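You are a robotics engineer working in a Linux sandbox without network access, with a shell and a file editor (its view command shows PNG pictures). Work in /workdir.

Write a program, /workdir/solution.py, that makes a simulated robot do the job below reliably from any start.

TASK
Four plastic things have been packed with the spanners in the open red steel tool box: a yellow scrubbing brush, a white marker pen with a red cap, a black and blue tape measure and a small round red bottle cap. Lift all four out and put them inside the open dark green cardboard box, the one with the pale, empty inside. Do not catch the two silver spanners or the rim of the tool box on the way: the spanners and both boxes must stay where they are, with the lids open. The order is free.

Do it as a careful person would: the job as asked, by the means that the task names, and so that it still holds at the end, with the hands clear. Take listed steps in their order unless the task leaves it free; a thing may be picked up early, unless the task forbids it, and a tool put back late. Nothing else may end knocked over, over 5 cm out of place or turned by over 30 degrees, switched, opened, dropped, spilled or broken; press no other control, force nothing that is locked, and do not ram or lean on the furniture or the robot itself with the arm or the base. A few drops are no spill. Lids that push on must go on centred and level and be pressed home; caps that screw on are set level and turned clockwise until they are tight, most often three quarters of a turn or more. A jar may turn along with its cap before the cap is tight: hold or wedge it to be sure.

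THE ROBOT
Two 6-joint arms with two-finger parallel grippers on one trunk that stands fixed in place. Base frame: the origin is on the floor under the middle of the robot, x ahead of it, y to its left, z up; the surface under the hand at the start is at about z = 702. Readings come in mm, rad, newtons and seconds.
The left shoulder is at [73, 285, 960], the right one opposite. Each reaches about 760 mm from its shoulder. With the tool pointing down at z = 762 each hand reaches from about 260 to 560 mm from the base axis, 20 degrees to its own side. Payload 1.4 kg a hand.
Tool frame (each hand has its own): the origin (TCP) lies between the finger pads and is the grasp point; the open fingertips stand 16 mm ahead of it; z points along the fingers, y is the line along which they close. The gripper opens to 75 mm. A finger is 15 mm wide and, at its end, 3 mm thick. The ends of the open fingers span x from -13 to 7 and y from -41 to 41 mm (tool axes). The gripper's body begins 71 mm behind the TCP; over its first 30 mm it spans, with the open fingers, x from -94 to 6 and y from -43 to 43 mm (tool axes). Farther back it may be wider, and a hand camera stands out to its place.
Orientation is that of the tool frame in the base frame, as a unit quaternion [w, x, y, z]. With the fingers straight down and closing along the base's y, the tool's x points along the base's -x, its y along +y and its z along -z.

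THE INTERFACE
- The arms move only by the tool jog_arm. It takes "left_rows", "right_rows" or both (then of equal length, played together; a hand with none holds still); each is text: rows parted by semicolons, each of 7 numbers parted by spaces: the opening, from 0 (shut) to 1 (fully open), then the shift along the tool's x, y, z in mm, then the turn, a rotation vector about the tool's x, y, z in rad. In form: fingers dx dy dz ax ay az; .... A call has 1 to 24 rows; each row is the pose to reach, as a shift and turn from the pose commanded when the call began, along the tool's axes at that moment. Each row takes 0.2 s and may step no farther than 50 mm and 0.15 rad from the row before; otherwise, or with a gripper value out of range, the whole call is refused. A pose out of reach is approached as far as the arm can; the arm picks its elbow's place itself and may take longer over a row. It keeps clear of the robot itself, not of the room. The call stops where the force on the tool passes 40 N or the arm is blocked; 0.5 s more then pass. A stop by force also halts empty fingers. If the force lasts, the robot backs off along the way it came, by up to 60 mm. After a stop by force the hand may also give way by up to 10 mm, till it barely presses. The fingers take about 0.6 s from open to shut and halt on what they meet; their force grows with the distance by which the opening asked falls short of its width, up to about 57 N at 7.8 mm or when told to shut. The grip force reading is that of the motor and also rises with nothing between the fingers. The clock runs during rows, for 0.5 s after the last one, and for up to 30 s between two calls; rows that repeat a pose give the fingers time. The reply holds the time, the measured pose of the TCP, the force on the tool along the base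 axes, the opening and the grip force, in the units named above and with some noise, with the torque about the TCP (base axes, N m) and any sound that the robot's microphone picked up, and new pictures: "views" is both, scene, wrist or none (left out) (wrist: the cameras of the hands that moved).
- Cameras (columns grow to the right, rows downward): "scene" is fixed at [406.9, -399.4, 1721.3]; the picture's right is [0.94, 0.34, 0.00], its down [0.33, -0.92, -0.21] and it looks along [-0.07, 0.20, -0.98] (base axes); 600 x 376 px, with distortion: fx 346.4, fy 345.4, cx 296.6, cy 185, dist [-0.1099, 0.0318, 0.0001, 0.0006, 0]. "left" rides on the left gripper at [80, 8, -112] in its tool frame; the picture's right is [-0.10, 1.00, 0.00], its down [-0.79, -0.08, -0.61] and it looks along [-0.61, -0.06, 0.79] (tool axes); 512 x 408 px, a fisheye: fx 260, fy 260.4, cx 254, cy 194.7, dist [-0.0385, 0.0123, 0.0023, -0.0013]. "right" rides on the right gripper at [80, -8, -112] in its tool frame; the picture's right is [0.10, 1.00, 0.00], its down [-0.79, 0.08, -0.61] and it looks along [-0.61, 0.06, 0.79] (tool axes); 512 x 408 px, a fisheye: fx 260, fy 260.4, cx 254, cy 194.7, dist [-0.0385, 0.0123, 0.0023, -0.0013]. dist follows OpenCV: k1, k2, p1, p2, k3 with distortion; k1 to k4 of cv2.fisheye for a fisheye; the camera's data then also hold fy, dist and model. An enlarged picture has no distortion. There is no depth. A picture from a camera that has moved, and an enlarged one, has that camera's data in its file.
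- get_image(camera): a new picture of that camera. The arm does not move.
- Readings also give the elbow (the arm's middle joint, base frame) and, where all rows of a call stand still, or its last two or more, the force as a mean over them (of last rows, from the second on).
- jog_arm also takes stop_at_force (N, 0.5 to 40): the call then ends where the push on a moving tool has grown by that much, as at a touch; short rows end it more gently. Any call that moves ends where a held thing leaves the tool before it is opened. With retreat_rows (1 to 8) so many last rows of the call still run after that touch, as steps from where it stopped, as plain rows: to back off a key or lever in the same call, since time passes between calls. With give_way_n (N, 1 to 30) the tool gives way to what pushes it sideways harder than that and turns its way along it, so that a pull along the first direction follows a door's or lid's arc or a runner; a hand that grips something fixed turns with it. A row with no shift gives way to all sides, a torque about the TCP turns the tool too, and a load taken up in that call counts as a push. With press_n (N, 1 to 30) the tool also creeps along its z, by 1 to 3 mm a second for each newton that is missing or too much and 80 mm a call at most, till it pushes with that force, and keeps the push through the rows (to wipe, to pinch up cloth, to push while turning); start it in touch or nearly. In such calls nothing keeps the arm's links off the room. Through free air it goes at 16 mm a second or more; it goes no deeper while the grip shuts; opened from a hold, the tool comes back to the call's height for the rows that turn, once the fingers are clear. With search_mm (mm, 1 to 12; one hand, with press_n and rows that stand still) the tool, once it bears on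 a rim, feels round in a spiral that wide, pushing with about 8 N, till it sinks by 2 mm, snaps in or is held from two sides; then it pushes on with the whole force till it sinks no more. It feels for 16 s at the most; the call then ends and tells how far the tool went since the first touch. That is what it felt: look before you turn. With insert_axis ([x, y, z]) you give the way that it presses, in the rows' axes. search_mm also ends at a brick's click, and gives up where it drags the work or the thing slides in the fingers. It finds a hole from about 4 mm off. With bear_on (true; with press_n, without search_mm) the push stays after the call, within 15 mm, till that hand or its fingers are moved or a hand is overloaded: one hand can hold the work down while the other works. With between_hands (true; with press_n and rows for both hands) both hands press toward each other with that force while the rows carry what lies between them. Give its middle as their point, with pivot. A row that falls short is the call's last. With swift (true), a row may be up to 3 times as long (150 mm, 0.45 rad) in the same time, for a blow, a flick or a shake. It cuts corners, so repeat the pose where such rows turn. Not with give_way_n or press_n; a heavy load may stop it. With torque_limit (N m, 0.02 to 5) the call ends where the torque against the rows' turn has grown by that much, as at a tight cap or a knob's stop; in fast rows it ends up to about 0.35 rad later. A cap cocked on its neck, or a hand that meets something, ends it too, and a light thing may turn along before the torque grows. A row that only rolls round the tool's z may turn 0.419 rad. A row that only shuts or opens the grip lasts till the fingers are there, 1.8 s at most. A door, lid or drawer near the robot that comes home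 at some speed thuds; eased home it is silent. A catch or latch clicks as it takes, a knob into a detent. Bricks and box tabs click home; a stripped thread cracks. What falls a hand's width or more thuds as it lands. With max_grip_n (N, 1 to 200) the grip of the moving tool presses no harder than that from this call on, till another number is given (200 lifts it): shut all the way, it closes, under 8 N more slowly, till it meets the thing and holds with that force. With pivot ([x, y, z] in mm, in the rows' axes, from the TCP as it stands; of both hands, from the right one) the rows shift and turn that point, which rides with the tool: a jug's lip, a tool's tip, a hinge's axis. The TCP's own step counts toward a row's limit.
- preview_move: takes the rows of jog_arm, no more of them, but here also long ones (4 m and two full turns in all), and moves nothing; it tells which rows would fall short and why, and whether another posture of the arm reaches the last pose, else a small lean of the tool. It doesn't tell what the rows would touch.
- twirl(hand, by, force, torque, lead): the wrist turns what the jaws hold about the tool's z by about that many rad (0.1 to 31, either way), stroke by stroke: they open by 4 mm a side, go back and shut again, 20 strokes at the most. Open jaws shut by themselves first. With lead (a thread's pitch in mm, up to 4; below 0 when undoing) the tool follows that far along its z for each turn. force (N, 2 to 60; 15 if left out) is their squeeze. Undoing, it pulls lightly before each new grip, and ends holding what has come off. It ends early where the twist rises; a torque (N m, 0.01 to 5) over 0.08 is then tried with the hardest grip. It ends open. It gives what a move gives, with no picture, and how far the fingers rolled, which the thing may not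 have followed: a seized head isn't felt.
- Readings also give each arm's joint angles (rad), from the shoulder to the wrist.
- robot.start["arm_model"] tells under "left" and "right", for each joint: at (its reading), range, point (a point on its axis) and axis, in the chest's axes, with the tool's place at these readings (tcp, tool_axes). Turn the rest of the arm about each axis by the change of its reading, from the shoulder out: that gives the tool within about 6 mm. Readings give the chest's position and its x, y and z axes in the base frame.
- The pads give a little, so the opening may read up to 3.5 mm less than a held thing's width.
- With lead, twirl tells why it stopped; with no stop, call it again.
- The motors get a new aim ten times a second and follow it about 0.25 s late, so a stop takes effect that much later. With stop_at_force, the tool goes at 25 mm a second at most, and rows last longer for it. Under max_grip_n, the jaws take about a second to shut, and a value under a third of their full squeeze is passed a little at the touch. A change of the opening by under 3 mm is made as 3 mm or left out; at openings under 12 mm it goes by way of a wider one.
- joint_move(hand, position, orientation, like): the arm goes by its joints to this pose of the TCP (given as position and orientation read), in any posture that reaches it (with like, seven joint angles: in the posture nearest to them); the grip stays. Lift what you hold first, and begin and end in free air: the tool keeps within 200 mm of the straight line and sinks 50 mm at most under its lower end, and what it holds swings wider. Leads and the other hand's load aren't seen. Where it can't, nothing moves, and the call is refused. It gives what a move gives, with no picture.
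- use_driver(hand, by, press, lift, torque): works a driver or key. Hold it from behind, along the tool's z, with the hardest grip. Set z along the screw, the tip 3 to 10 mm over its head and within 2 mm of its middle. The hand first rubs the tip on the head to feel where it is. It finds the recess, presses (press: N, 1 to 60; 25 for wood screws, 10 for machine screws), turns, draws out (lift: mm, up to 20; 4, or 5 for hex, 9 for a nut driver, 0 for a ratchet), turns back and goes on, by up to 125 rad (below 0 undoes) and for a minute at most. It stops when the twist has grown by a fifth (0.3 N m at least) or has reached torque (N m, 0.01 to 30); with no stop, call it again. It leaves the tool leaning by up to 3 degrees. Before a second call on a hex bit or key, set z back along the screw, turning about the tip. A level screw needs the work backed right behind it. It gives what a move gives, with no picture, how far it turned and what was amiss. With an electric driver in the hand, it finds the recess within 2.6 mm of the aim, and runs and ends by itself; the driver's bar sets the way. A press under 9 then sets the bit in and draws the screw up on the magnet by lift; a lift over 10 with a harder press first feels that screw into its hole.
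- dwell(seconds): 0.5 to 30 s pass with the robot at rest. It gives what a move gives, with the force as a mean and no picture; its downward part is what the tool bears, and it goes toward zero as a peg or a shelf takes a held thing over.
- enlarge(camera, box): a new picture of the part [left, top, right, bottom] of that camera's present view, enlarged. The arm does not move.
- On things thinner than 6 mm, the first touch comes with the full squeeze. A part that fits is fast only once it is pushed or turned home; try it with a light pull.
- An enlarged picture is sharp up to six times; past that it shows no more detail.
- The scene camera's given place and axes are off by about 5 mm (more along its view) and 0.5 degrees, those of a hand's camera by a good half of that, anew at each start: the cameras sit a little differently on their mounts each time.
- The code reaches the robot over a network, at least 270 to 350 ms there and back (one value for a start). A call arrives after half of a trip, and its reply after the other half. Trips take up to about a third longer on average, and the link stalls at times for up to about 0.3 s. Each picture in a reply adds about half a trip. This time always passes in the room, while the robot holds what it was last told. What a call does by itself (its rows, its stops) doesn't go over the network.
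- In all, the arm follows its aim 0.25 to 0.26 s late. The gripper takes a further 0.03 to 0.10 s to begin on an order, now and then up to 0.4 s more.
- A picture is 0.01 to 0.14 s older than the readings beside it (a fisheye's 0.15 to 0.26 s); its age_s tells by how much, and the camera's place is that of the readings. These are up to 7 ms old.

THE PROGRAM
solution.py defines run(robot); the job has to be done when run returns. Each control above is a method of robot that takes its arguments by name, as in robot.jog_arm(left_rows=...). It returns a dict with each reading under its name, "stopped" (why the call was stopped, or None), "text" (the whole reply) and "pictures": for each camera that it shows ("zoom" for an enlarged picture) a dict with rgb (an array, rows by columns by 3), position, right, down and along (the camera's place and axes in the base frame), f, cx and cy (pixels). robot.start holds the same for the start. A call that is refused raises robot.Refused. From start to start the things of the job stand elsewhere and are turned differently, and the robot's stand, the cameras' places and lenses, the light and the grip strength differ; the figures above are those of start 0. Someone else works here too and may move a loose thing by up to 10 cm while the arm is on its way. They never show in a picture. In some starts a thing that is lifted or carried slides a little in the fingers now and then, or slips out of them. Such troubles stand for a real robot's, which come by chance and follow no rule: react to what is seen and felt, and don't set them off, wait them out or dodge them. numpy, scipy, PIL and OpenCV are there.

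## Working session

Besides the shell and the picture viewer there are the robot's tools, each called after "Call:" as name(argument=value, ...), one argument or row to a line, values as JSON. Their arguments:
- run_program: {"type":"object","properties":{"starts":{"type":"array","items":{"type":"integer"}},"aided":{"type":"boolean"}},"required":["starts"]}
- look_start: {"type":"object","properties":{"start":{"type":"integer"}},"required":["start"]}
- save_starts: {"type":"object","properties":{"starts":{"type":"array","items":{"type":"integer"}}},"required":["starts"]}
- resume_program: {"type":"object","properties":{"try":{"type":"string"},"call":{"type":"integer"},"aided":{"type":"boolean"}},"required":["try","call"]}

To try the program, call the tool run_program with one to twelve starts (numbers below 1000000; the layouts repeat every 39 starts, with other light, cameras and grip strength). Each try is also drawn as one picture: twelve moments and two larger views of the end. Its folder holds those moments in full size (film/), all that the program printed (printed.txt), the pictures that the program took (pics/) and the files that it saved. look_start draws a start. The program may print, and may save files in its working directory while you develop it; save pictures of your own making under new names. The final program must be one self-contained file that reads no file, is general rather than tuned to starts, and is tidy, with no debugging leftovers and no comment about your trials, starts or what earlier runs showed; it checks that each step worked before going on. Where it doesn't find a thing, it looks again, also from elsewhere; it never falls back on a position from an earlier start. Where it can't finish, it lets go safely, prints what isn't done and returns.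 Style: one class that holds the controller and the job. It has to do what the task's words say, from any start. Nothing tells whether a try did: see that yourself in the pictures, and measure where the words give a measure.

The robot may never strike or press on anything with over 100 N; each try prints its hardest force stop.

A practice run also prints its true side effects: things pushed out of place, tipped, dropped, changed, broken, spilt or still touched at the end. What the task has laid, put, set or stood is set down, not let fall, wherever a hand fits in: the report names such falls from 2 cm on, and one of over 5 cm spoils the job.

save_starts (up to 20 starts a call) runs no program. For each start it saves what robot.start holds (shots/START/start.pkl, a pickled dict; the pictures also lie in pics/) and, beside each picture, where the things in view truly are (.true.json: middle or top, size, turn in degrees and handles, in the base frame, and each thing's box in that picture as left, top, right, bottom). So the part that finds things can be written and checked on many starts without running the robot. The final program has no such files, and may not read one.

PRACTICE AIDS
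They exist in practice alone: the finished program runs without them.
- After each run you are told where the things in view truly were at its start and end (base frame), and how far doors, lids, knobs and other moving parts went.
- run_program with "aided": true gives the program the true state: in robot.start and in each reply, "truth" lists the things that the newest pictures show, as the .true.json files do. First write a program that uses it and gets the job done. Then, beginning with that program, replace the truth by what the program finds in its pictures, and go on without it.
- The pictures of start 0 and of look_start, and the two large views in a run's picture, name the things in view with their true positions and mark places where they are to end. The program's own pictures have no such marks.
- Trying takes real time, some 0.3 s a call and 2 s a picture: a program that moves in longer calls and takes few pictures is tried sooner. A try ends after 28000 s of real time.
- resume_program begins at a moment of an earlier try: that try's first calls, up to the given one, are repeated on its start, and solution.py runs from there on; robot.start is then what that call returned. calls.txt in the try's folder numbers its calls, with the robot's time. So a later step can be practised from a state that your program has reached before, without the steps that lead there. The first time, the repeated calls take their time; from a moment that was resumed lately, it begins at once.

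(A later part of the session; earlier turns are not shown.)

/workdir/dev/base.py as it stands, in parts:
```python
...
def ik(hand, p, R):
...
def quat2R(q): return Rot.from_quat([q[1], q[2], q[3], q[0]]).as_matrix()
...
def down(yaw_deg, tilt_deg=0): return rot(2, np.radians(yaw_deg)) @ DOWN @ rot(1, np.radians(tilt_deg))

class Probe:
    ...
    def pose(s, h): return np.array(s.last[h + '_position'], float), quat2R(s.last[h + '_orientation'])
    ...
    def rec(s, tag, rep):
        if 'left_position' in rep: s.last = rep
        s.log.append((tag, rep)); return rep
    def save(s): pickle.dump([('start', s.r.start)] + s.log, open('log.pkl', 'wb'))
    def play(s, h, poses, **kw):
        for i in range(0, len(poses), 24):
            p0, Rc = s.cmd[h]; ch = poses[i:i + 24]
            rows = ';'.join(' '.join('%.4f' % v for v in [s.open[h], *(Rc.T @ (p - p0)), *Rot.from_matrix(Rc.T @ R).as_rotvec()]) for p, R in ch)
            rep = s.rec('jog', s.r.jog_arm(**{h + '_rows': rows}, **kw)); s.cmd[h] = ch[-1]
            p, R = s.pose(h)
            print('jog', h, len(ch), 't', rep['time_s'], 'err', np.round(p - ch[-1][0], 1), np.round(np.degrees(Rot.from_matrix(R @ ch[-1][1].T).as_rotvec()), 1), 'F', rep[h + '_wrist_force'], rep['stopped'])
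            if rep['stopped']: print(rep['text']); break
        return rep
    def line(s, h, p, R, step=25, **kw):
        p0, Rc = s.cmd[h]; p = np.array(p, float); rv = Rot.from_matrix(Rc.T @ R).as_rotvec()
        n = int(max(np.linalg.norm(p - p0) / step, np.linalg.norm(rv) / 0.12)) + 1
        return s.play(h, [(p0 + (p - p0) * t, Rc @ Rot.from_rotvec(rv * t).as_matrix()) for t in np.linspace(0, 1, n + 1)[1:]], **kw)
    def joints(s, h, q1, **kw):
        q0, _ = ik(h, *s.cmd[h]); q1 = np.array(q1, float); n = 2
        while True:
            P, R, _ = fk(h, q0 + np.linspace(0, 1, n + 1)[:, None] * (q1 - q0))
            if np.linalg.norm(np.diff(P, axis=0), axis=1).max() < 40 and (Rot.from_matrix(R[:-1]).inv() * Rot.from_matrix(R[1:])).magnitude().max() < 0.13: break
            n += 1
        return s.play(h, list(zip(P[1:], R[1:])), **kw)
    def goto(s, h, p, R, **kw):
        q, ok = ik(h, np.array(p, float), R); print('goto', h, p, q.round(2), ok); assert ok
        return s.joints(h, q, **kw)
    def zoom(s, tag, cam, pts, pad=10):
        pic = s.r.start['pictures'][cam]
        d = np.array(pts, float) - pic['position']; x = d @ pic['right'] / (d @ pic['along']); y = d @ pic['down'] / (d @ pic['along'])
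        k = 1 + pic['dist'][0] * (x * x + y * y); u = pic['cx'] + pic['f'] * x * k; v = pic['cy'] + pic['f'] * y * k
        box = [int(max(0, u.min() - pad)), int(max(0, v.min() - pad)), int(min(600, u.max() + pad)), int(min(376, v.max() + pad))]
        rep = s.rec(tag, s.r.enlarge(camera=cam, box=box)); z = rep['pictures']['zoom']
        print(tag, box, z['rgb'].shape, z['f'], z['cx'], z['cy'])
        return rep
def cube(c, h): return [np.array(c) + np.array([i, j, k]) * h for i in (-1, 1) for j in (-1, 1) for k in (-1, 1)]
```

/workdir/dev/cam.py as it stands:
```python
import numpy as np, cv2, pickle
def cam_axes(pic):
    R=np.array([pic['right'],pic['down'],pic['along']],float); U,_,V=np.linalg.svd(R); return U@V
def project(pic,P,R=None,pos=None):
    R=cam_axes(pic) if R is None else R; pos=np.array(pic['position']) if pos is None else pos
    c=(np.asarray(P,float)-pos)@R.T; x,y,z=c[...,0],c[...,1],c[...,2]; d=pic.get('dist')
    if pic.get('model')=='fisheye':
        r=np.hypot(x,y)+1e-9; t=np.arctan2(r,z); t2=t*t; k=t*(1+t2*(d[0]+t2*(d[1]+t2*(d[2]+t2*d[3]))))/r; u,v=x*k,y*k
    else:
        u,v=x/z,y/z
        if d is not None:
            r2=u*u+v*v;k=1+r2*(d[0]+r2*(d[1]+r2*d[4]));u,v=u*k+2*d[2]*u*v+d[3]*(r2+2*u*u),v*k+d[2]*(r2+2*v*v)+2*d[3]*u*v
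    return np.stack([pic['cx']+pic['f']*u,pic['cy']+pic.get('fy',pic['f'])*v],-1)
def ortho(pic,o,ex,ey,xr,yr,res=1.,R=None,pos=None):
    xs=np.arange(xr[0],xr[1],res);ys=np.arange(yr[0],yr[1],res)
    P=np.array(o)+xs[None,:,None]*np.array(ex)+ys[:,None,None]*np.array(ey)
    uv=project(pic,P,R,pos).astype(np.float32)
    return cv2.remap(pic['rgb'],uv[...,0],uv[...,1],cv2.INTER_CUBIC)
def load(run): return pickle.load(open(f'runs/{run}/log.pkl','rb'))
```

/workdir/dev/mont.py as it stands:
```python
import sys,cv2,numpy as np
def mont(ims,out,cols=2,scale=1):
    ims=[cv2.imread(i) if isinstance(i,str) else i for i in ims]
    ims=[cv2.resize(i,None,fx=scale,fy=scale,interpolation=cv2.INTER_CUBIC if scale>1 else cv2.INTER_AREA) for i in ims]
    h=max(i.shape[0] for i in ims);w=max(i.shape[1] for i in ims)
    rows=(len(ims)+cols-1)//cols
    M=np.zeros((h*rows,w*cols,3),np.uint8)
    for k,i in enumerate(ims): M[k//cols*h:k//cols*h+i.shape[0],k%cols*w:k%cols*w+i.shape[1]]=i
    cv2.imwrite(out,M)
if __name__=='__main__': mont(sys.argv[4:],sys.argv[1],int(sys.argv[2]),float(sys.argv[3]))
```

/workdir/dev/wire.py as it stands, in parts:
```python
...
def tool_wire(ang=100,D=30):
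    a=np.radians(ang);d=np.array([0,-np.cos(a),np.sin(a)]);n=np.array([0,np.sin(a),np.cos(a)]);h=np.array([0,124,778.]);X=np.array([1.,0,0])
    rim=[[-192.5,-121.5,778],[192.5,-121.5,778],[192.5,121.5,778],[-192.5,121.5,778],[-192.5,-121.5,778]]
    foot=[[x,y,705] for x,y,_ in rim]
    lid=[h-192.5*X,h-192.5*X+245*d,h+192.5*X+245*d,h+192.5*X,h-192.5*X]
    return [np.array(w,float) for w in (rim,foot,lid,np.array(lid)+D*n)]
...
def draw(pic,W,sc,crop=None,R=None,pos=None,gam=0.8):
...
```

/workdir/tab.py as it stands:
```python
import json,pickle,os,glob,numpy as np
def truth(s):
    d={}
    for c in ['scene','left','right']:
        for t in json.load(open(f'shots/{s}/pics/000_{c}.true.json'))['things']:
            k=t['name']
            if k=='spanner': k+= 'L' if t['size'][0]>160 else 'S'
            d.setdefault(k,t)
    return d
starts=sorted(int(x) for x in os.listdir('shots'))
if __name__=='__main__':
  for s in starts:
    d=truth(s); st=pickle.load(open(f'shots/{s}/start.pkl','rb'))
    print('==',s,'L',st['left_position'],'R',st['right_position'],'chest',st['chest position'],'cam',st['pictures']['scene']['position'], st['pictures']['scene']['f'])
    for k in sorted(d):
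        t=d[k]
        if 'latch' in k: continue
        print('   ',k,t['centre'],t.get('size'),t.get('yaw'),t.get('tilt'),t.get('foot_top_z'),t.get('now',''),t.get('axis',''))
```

```bash
cd /workdir
cat > dev/p3.py <<'E'
def run(robot):
    P = Probe(robot); h = 'right'
    def settle(p, R, n=2):
        for i in range(n):
            pm, Rm = P.pose(h); pc, Rc = P.cmd[h]
            if np.linalg.norm(pm - p) < 1.5: break
            P.play(h, [(pc + (np.array(p) - pm), Rc)] * 2)
    def grip(o, tag, **kw):
        P.open[h] = o; rep = P.play(h, [P.cmd[h]], views='wrist', **kw); P.log[-1] = (tag, rep)
        print(tag, 'opening', rep['right_opening'], 'grip', rep['right_grip_force'])
    def show(tag):
        P.joints(h, [0.2, -0.35, 1.85, 0.6, 1.57, -1.57])
        P.joints(h, [0.42, -0.35, 1.85, 0.07, 1.57, -1.57])
        p, R = P.pose(h); print(tag, 'opening', P.last['right_opening'], 'grip', P.last['right_grip_force'])
        P.zoom(tag, 'scene', cube(p + R @ [0, 0, 20], [90, 90, 10]), 0)
        P.rec(tag + 'h', robot.get_image(camera=h))
    def put(p, R, tag):
        P.goto(h, [p[0], p[1], 940], R); P.line(h, [p[0], p[1], p[2] + 25], R)
        rep = P.line(h, [p[0], p[1], p[2] - 15], R, step=4, stop_at_force=6)
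        print(tag, 'down', rep['right_position'], rep['right_wrist_force'], rep['stopped'])
        P.cmd[h] = (np.array(rep['right_position']), R)
        grip(min(1, (rep['right_opening'] + 12) / 75), tag + 'rel')
        print(rep['text'].split('\n')[:3], [l for l in P.last['text'].split('\n') if 'left' not in l])
        P.line(h, [p[0], p[1], 940], R)
    try:
        P.joints('left', [-0.9, -0.1, 1.75, 1.3, 1.57, 0])
        R = down(87)
        for tag, p, w, place in [('tape', [278, -152, 757], 60, ([470, -385, 757], down(-3))), ('pen', [389, -195, 725], 45, ([385, -405, 725], down(-3))), ('brush', [509, -190, 778], 60, ([420, -455, 778], down(-3)))]:
            P.open[h] = w / 75
            P.goto(h, [p[0], p[1] - 20, 900], R); P.line(h, [p[0], p[1], p[2] + 30], R); settle([p[0], p[1], p[2] + 30], R)
            P.line(h, P.cmd[h][0] - [0, 0, 30], R, step=8); settle(p, R)
            grip(0, tag + 'grip', max_grip_n=30)
            P.line(h, [p[0], p[1] - 20, 900], R)
            show(tag)
            put(*place, tag)
        P.rec('end', robot.get_image(camera=h))
    finally:
        P.save()
E
sed -i "s/rep = s.rec('jog', s.r.jog_arm(\*\*{h + '_rows': rows}, \*\*kw)); s.cmd\[h\] = ch\[-1\]/rep = s.rec('jog', s.r.jog_arm(**{h + '_rows': rows}, **kw)); s.cmd[h] = ch[-1]; rep['cmd'] = (h, p0, Rc, ch)/" dev/base.py
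sed -i "s/if rep\['stopped'\]: print(rep\['text'\]); break/if rep['stopped']: break/" dev/base.py
cat dev/base.py dev/p3.py > solution.py
```

```text
(no output)
```

Call:
run_program(
  starts=[3],
)

```text
start 3: the program ran to its end; ended at 109 s after 52 calls; force stops 0; side effects: none; picture: runs/005_start3/film.png
truly, at the start (base frame, mm): scrubbing brush middle [510.0, -187.0, 747.0], turned -90.0 degrees; green brake pad box middle [421.0, -413.0, 737.0], turned -180.0 degrees; marker pen middle [390.0, -190.0, 714.0], turned -90.0 degrees; tape measure middle [279.0, -150.0, 738.0], turned -90.0 degrees; lid middle [280.0, -240.0, 716.0], turned -90.0 degrees; spanner middle [455.0, -153.0, 709.0], turned -90.0 degrees; spanner middle [340.0, -180.0, 708.0], turned -90.0 degrees; left tool box latch middle [260.0, -299.0, 764.0], turned to 0.0 degrees (shut 0.0, open 60.0); tool box lid middle [400.0, -4.0, 896.0], turned to 100.0 degrees (shut 0.0, open 100.0); red tool box middle [400.0, -170.0, 740.0], turned 0.0 degrees; green brake pad box lid middle [420.0, -574.0, 840.0], turned to 150.0 degrees (shut 0.0, open 150.0); fuel bottle cap middle [600.0, -350.0, 886.0], turned -90.0 degrees; right tool box latch middle [540.0, -299.0, 764.0], turned to 0.0 degrees (shut 0.0, open 60.0); spark plugs carton middle [565.0, 225.0, 729.0], turned -99.0 degrees; fuel bottle middle [600.0, -350.0, 797.0], turned -90.0 degrees; crimper anvil middle [518.0, 644.0, 819.0], slid to -0.0 (shut 0.0, open 11.0)
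truly, at the end (base frame, mm): scrubbing brush middle [417.0, -451.0, 747.0], turned -180.0 degrees; green brake pad box middle [421.0, -413.0, 737.0], turned -180.0 degrees; marker pen middle [395.0, -404.0, 714.0], turned 179.0 degrees; tape measure middle [476.0, -382.0, 738.0], turned 179.0 degrees; lid middle [280.0, -240.0, 716.0], turned -90.0 degrees; spanner middle [455.0, -153.0, 709.0], turned -90.0 degrees; spanner middle [340.0, -180.0, 708.0], turned -90.0 degrees; green brake pad box lid middle [420.0, -574.0, 840.0], turned to 150.0 degrees (shut 0.0, open 150.0); fuel bottle cap middle [600.0, -350.0, 886.0], turned -90.0 degrees; right tool box latch middle [540.0, -299.0, 764.0], turned to 0.0 degrees (shut 0.0, open 60.0); fuel bottle middle [600.0, -350.0, 797.0], turned -90.0 degrees; left tool box latch middle [260.0, -299.0, 764.0], turned to 0.0 degrees (shut 0.0, open 60.0); funnel middle [620.0, -490.0, 752.0], turned -90.0 degrees; hose clips carton middle [565.0, -655.0, 737.0], turned -76.0 degrees; red tool box middle [400.0, -170.0, 740.0], turned 0.0 degrees; crimper anvil middle [518.0, 644.0, 819.0], slid to -0.0 (shut 0.0, open 11.0)
truly, parts that move: left tool box latch turns from 0 (shut) to 60 (open) degrees: 0 at the start, 0 to 0 on the way, 0 at the end; tool box lid turns from 0 (shut) to 100 (open) degrees: 100 at the start, 100 to 100 on the way, 100 at the end; green brake pad box lid turns from 0 (shut) to 150 (open) degrees: 150 at the start, 150 to 150 on the way, 150 at the end; right tool box latch turns from 0 (shut) to 60 (open) degrees: 0 at the start, 0 to 0 on the way, 0 at the end; crimper anvil slides from 0 (shut) to 11 (open) mm: -0 at the start, -0 to -0 on the way, -0 at the end; crimper jaws turns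 from 0 (shut) to 6 (open) degrees: -0 at the start, -0 to -0 on the way, -0 at the end; parts scale tare button slides from 0 (shut) to 2 (open) mm: -0 at the start, -0 to -0 on the way, -0 at the end
23] True
jog right 13 t 76.5 err [0.5 1.1 4.1] [-0.3 -1.  -0.3] F [-11.9, -4.2, -1.5] None
jog right 4 t 78.2 err [3.2 0.8 5.9] [-0.  -1.1  0.1] F [-2.0, -2.3, 1.9] None
jog right 2 t 79.4 err [1.1 0.6 2.1] [-0.3 -0.5  0.1] F [2.5, -0.1, 0.3] None
jog right 2 t 80.7 err [-0.7  0.2  0.7] [-0.3 -0.4  0.1] F [-8.7, -3.9, 0.8] None
jog right 4 t 82.4 err [1.8 0.7 6.3] [-0.1 -0.9  0.1] F [1.2, 0.4, 1.4] None
jog right 2 t 83.8 err [1.6 1.  7. ] [-0.1 -0.9  0.1] F [0.1, 0.0, 2.8] None
jog right 1 t 86.5 err [-0.5  0.3  2. ] [-0.3 -0.7  0.1] F [2.5, 0.2, 0.5] None
brushgrip opening 25.0 grip 27.2
jog right 6 t 88.8 err [ -2.1   0.5 -13.1] [-0.8  1.2 -0.1] F [-1.1, -0.3, -3.3] None
jog right 9 t 91.5 err [ -3.1   3.5 -15.4] [-0.3  2.4  0.2] F [3.7, 1.8, 3.6] None
jog right 5 t 93.4 err [ -0.7   4.9 -22.5] [-1.6  3.5  0.2] F [1.4, 0.4, -0.9] None
brush opening 25.0 grip 26.7
brush [254, 43, 378, 166] (377, 600, 3) 1143.9 240.7 433.4
goto right [420, -455, 940] [-0.37  0.66  1.11  1.38  1.57 -0.32] True
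jog right 20 t 99.5 err [-0.4  1.  -0.4] [-0.5 -0.3  0.3] F [-8.1, 3.5, -4.1] None
jog right 6 t 101.6 err [ 4.2 -1.   3.8] [-0.6 -0.7  0.3] F [0.2, -0.1, 0.8] None
jog right 11 t 104.3 err [ 2.5 -0.1 21.5] [-0.6 -0.7  0.1] F [2.4, -0.6, 0.5] stopped in row 9 (right hand): the force on the tool changed by as much as was asked; the commanded pose now lies on the row's line, as far along as the tool got
brush down [422.5, -455.1, 784.5] [2.4, -0.6, 0.5] stopped in row 9 (right hand): the force on the tool changed by as much as was asked; the commanded pose now lies on the row's line, as far along as the tool got
jog right 1 t 105.6 err [-0.7  0.9  0.3] [-0.5 -0.4  0.3] F [-2.5, 0.5, -0.2] None
brushrel opening 36.9 grip 0.0
['time_s: 104.3', 'left_position: [214.2, 494.3, 1017.3]', 'left_orientation: [0.082, -0.431, 0.898, 0.041]'] ['time_s: 105.6', 'right_position: [421.8, -454.2, 784.8]', 'right_orientation: [0.004, 0.024, 1.0, -0.004]', 'right_wrist_force: [-2.5, 0.5, -0.2]', 'right_mean force: [-1.83, 0.46, 0.23]', 'right_wrist_torque: [0.03, -0.04, 0.01]', 'right_opening: 36.9', 'right_grip_force: 0.0', 'right_joint angles: [-0.365, 0.801, 0.0, 1.499, 0.831, 1.576, -0.318]', 'right_elbow: [256.1, -374.9, 1143.9]', "right joints allow a turn about the tool's z of: [2.443, -1.745]", 'chest position: [0.0, 0.0, 960.0]', 'chest axes: [[1.0, 0.0, 0.0], [0.0, 1.0, 0.0], [0.0, 0.0, 1.0]]']
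jog right 7 t 108.1 err [-5.1  3.2 -8.3] [-0.1  0.5  0.1] F [0.7, 0.9, -3.2] None
```

```bash
cd /workdir; grep -n "grip \|down\|opening" runs/005_start3/printed.txt | cut -c1-150 | grep -v time_s; python3 - <<'E'
import sys; sys.path.insert(0,'dev')
from base import *; from cam import *; from mont import mont
L=load('005_start3'); ims=[]; last=None
for tag,rep in L:
    if 'right_position' in rep: last=rep
    if tag in('tape','pen','brush'):
        p=np.array(last['right_position']);R=quat2R(last['right_orientation']);z=rep['pictures']['zoom']
        res=0.4; im=ortho(z,p,R[:,0],R[:,2],(-110,110),(-60,100),res)[:,:,::-1].copy()
        im=(255*(im/255.)**0.7).astype(np.uint8)
        for a in range(-100,110,20):
            x=int((a+110)/res); cv2.line(im,(x,0),(x,2000),(0,200,255) if a%100==0 else (200,160,0),1); cv2.putText(im,str(a),(x+2,12),0,0.4,(0,0,255))
        for a in range(-60,100,20):
            y=int((a+60)/res); cv2.line(im,(0,y),(2000,y),(0,200,255) if a%100==0 else (200,160,0),1); cv2.putText(im,str(a),(2,y-2),0,0.4,(0,0,255))
        ims.append(im)
d=dict(L)
mont(ims+[d[t]['pictures']['right']['rgb'][:,:,::-1] for t in ['tapegrip','pengrip','brushgrip','taperel','penrel','brushrel']],'v/a.png',3)
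E
```

```text
11:tapegrip opening 31.9 grip 31.2
15:tape opening 31.9 grip 30.8
21:tape down [470.2, -383.8, 776.8] [0.1, 0.4, -1.6] stopped in row 2 (right hand): the force on the tool changed by as much as was asked; the command
23:taperel opening 43.9 grip 0.1
32:pengrip opening 16.0 grip 26.8
36:pen opening 16.0 grip 26.9
42:pen down [386.7, -406.2, 725.1] [0.4, -1.3, -0.5] stopped in row 11 (right hand): the force on the tool changed by as much as was asked; the comman
44:penrel opening 27.9 grip 0.0
55:brushgrip opening 25.0 grip 27.2
59:brush opening 25.0 grip 26.7
65:brush down [422.5, -455.1, 784.5] [2.4, -0.6, 0.5] stopped in row 9 (right hand): the force on the tool changed by as much as was asked; the comman
67:brushrel opening 36.9 grip 0.0
```

View /workdir/v/a.png

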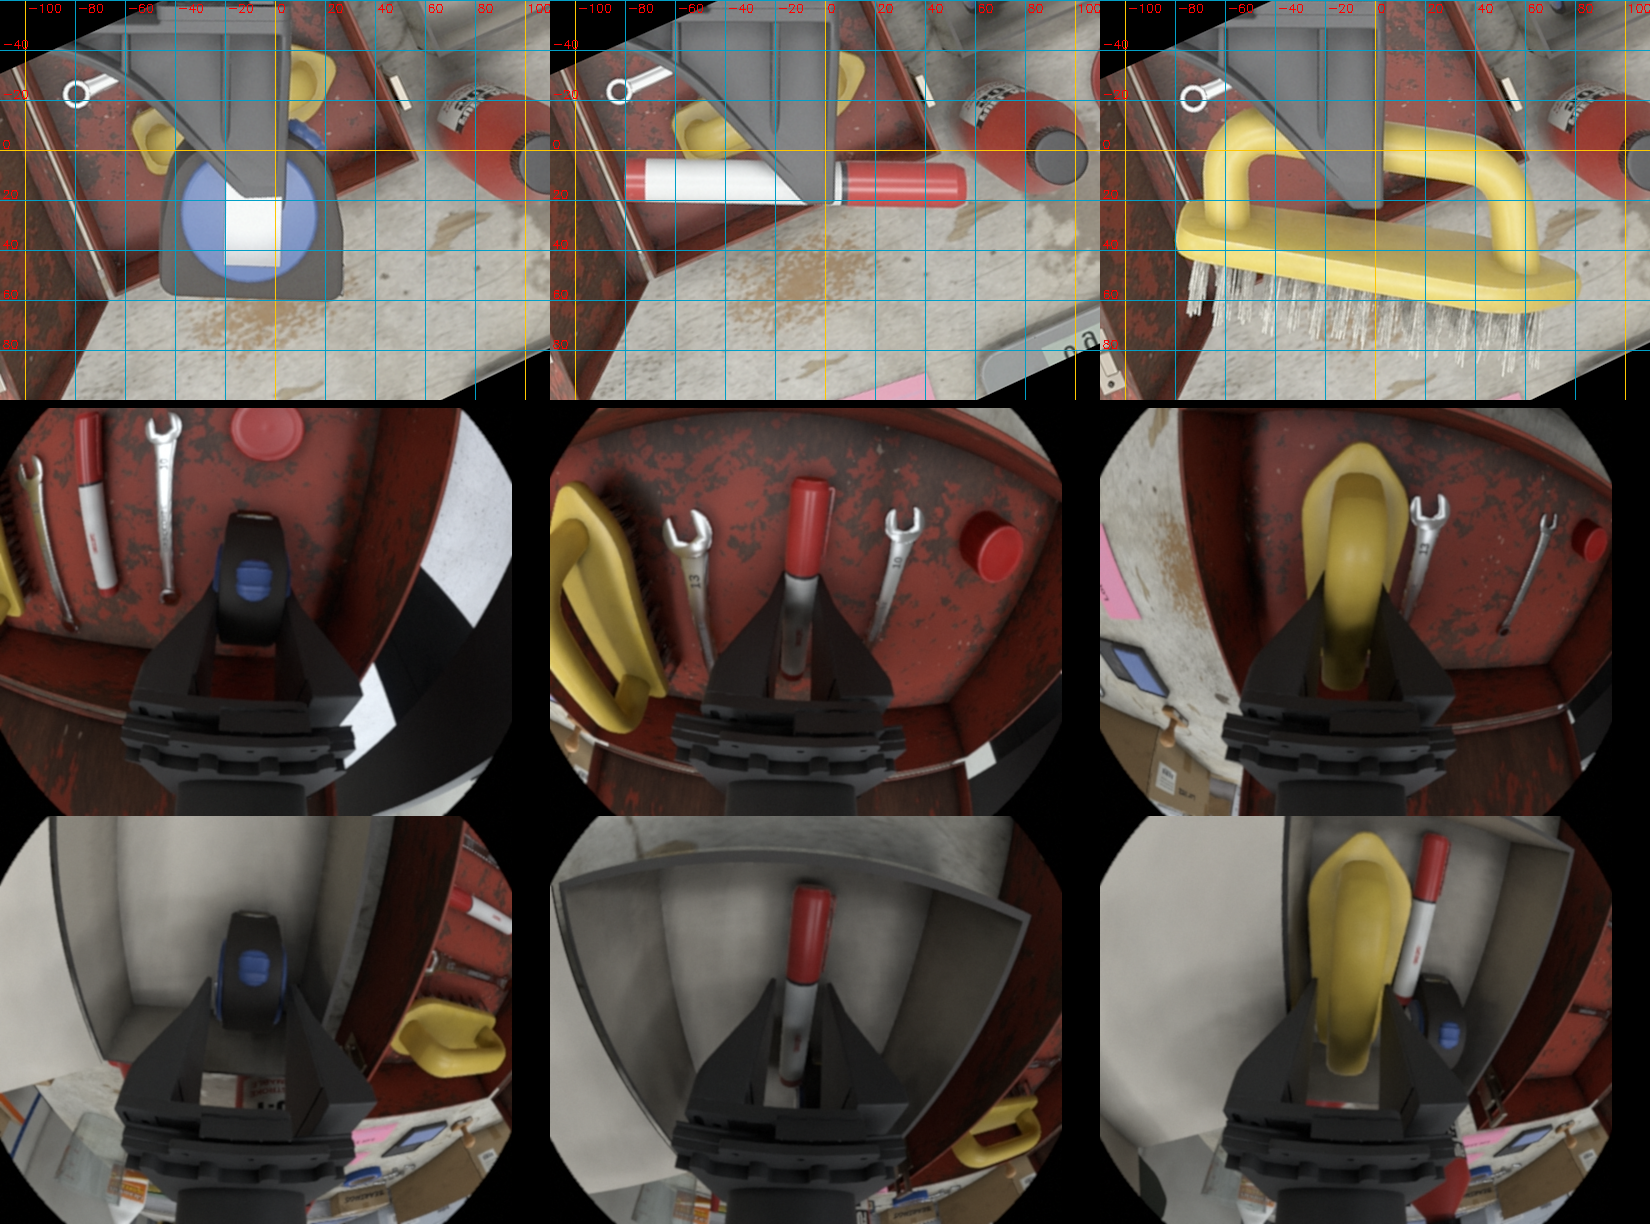

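```bash
cd /workdir; python3 - <<'E'
import sys; sys.path.insert(0,'dev')
from base import *; from cam import *
np.set_printoptions(precision=1,suppress=True,linewidth=170)
L=load('005_start3')
for tag,rep in L:
    if 'cmd' in rep and rep['cmd'][0]=='right' and not rep['stopped']:
        h,p0,R0_,ch=rep['cmd']; q0=ik(h,p0,R0_)[0]; q1=ik(h,*ch[-1])[0]; qm=np.array(rep['right_joint angles'])[[0,1,3,4,5,6]]
        print(f'{tag:9s}',len(ch),'move',np.round((q1-q0)*1000).astype(int),'lag',np.round((q1-qm)*1000).astype(int),rep['right_opening'],rep['right_wrist_force'])
E
python3 - <<'E'
import sys; sys.path.insert(0,'/workdir/dev');sys.path.insert(0,'/workdir')
import os; os.chdir('/workdir')
from base import *; from cam import *; from tab import starts; from mont import mont
out=[]
for h in ['left','right']:
    S=[pickle.load(open(f'shots/{s}/start.pkl','rb')) for s in starts]
    print(h,[(round(s['pictures'][h]['f']),round(s['pictures'][h]['cx']),round(s['pictures'][h]['cy'])) for s in S[:8]], S[5]['pictures'][h]['dist'], [s['pictures'][h]['rgb'].shape for s in S if s['pictures'][h]['rgb'].shape!=(408,512,3)])
    rel=[(quat2R(s[h+'_orientation']).T@(s['pictures'][h]['position']-s[h+'_position'])) for s in S]; print(np.mean(rel,0),np.std(rel,0))
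    ax=[cam_axes(s['pictures'][h])@quat2R(s[h+'_orientation']) for s in S]; print(np.mean(ax,0).round(4),np.std(ax,0).max())
    ims=[]
    for s in S:
        pic=s['pictures'][h];R=quat2R(s[h+'_orientation'])
        ims.append(ortho(pic,np.array(s[h+'_position'])+6*R[:,0],R[:,1],-R[:,2],(-80,80),(-35,60),0.25).astype(np.float32).mean(2))
    ims=np.array(ims); m=(np.median(ims,0)); out.append(np.dstack([np.clip(m*2,0,255)]*3).astype(np.uint8))
    out.append(np.dstack([np.clip(ims[i]*1.5,0,255) for i in (3,4,6)]).astype(np.uint8))
for im in out:
    for a in range(-80,80,10): cv2.line(im,((a+80)*4,0),((a+80)*4,999),(0,200,255) if a==0 else (120,90,0),1)
    for a in range(-30,60,10): cv2.line(im,(0,(a+35)*4),(999,(a+35)*4),(0,200,255) if a==0 else (120,90,0),1)
mont(out,'v/a.png',2)
E
```

```text
jog       12 move [ 671  218  179 -395    4 -837] lag [ 7  0 11 -6  2 -3] 59.9 [0.3, -0.9, 2.6]
jog       5 move [  54  286  169 -455    0   54] lag [ 10  11  10 -12   2  11] 59.9 [0.1, -2.3, 1.7]
jog       2 move [  9   4  19 -23   0   9] lag [  9   4  12 -14   2  10] 59.9 [2.0, 0.8, 0.3]
jog       2 move [-1 -4 -3  7  0 -1] lag [ 7  0  9 -7  2  9] 59.9 [1.6, -0.8, 0.7]
jog       4 move [   0   96   25 -121    0    0] lag [ 3  4  4 -5  2  4] 59.9 [-0.1, -0.1, 0.7]
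jog       2 move [-5 -2 -4  5  0 -5] lag [ 2  5  2 -1  2  0] 59.9 [-0.5, -1.6, 1.4]
jog       2 move [-2  1 -7  5  0 -2] lag [ 1  4  1 -1  2 -2] 59.9 [-2.1, -1.2, 1.1]
tapegrip  1 move [0 0 0 0 0 0] lag [ 3  4  0  0  4 -2] 31.9 [0.1, 0.6, 1.0]
jog       6 move [ -55 -382 -199  582    0  -55] lag [ -4 -19  -3   8   4 -10] 31.9 [-0.6, -0.2, -4.7]
jog       10 move [-463 -430 -215 -396   -1 -714] lag [ -6 -18 -23 -58   1 -15] 31.9 [0.0, 1.7, -3.5]
jog       5 move [ 220    0    0 -530    0    0] lag [  6 -10 -21 -73   4 -17] 31.9 [-0.5, -1.3, -5.6]
jog       20 move [ -610  1171 -1022  1422     1  1432] lag [ -2 -13   6   3   2   2] 31.9 [-9.9, 1.5, -6.2]
jog       7 move [   0   97  463 -560    0    0] lag [-3  1 -8  9  2  2] 31.9 [3.4, -0.5, -0.6]
taperel   1 move [0 0 0 0 0 0] lag [ 3  2 -5  4  2  3] 43.9 [1.2, -0.7, 0.2]
jog       7 move [  -3 -106 -468  574    0   -3] lag [ 0  8  8 -2  2  0] 43.9 [-9.3, 2.5, -2.9]
jog       13 move [  561  -464   894  -430     0 -1010] lag [  4  -6  13 -15   5  -4] 43.9 [6.5, 1.1, 1.0]
jog       6 move [  51  297  196 -493    0   51] lag [  5  28  -2 -12   5   5] 43.9 [-1.7, -1.7, 2.4]
jog       2 move [  2  19  11 -30   0   2] lag [  6  25   0 -13   5   6] 43.9 [-0.1, -0.2, 1.6]
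jog       4 move [  0  85   5 -90   0   0] lag [  6  23  -2 -13   5   6] 43.9 [-2.3, -1.1, 2.2]
pengrip   1 move [0 0 0 0 0 0] lag [  8  18  -1 -15   2   4] 16.0 [-3.6, -1.6, 1.5]
jog       8 move [ -53 -401 -212  613    0  -53] lag [ 6  1 -7 -8  2  1] 16.0 [0.4, -0.5, -2.4]
jog       9 move [-171 -707  127 -462   -1 -423] lag [ -1 -17  30 -28   1  -4] 16.0 [1.3, 1.6, 0.3]
jog       5 move [ 220    0    0 -530    0    0] lag [ 19 -11  31 -42  13  -3] 16.0 [2.4, 1.5, 2.4]
jog       20 move [-703  791 -407 1187    1 1339] lag [-2  5  1 -5 -3  1] 16.0 [-3.2, 1.6, -0.5]
jog       8 move [   0  285  366 -651    0    0] lag [ 0 12 -1 -1 -5  1] 15.8 [0.8, 0.1, 1.4]
penrel    1 move [0 0 0 0 0 0] lag [-2  4 -5  8 -7  0] 27.9 [0.5, 0.1, 0.5]
jog       9 move [   2 -355 -362  717    0    2] lag [ -4  -9 -11  11  -7  -2] 27.9 [-2.6, 0.6, -2.2]
jog       13 move [ 572  411 -509   98    0 -999] lag [ -4  18 -15  14  -9 -12] 59.9 [-11.9, -4.2, -1.5]
jog       4 move [  40   91  202 -293    0   40] lag [-3 13  0  4 -9  0] 59.9 [-2.0, -2.3, 1.9]
jog       2 move [  1  -7  38 -31   0   1] lag [-3  5 -2  4 -9  0] 59.9 [2.5, -0.1, 0.3]
jog       2 move [ -1   4 -24  19   0  -1] lag [ -4  10 -15   9  -7  -1] 59.9 [-8.7, -3.9, 0.8]
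jog       4 move [  0  45  40 -85   0   0] lag [-4 18 -6  3 -7 -1] 59.9 [1.2, 0.4, 1.4]
jog       2 move [  0   4  10 -14   0   0] lag [-3 20 -9  3 -7 -1] 59.9 [0.1, 0.0, 2.8]
brushgrip 1 move [0 0 0 0 0 0] lag [ -3  17 -22  17  -7  -1] 25.0 [2.5, 0.2, 0.5]
jog       6 move [ -40 -137 -266  404    0  -40] lag [ -4 -21 -17  16  -7  -8] 25.2 [-1.1, -0.3, -3.3]
jog       9 move [  -89 -1202   916  -756    -1  -340] lag [-15  -4 -24 -14  -8 -10] 25.2 [3.7, 1.8, 3.6]
jog       5 move [ 220    0    0 -530    0    0] lag [-18   1 -28 -40 -15  -1] 25.0 [1.4, 0.4, -0.9]
jog       20 move [-791 1008 -743 1306    1 1251] lag [ -4  12 -22  16  -5   0] 24.8 [-8.1, 3.5, -4.1]
jog       6 move [   0  115  362 -477    0    0] lag [-3  5  9  0 -5  2] 24.8 [0.2, -0.1, 0.8]
brushrel  1 move [0 0 0 0 0 0] lag [ -4  14 -23  20  -5   1] 36.9 [-2.5, 0.5, -0.2]
jog       7 move [  -2 -156 -369  525    0   -2] lag [ -4  21 -69  41  -5  -3] 36.9 [0.7, 0.9, -3.2]
left [(260, 254, 195), (260, 254, 195), (260, 254, 195), (260, 254, 195), (260, 254, 195), (260, 254, 195), (260, 254, 195), (260, 254, 195)] [-0.0385  0.0123  0.0023 -0.0013] []
[  79.9829756     7.81530428 -111.10102759] [0.56500736 0.46751768 0.42851301]
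[[-9.720e-02  9.953e-01 -2.000e-04]
 [-7.870e-01 -7.700e-02 -6.121e-01]
 [-6.092e-01 -5.930e-02  7.908e-01]] 0.0012201353541734389
right [(260, 254, 195), (260, 254, 195), (260, 254, 195), (260, 254, 195), (260, 254, 195), (260, 254, 195), (260, 254, 195), (260, 254, 195)] [-0.0385  0.0123  0.0023 -0.0013] []
[  80.05158268   -7.85553585 -111.36409125] [0.83970756 0.72617713 0.34211815]
[[ 9.760e-02  9.952e-01 -1.000e-04]
 [-7.870e-01  7.710e-02 -6.121e-01]
 [-6.092e-01  5.990e-02  7.908e-01]] 0.0011198813118045426
```

View /workdir/v/a.png

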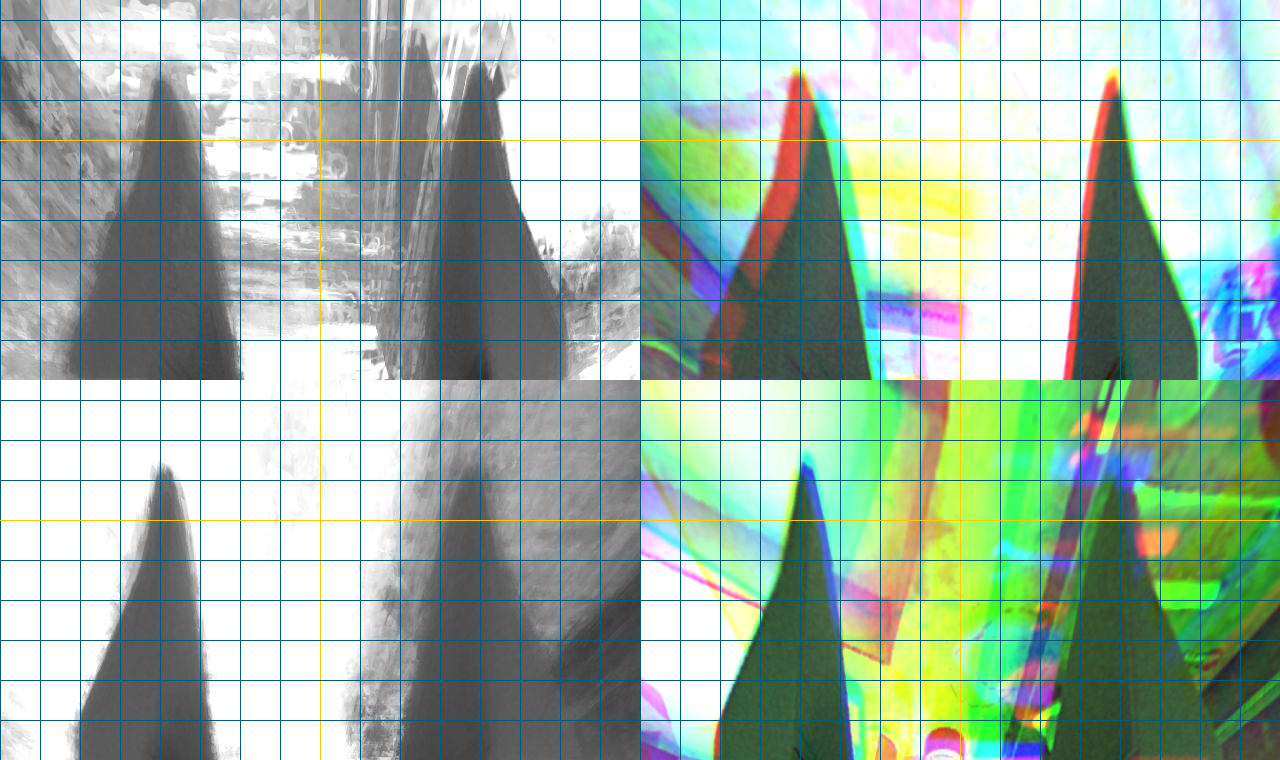

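```bash
cd /workdir
python3 - <<'E'
import sys; sys.path.insert(0,'dev'); sys.path.insert(0,'.')
from wire import *
ims=[]
def boxw(lo,hi):
    (a,b,c),(d,e,f)=lo,hi
    return [np.array([[a,b,z],[d,b,z],[d,e,z],[a,e,z],[a,b,z]],float) for z in (c,f)]
for s in [12,32,25]:
    pic=pickle.load(open(f'shots/{s}/start.pkl','rb'))['pictures']['scene']
    ims.append(draw(pic,boxw([-80,-380,835],[160,380,895])+[np.array([[0,0,895],[0,0,1500.]])]+place(tool_wire(D=32),truth(s)['red tool box']),1.4,gam=0.6))
pic=dict(load('004_start3'))['sidez']['pictures']['zoom']; ims.append(pic['rgb'][:,:,::-1])
mont(ims,'v/a.png',2)
E
```

```text
(no output)
```

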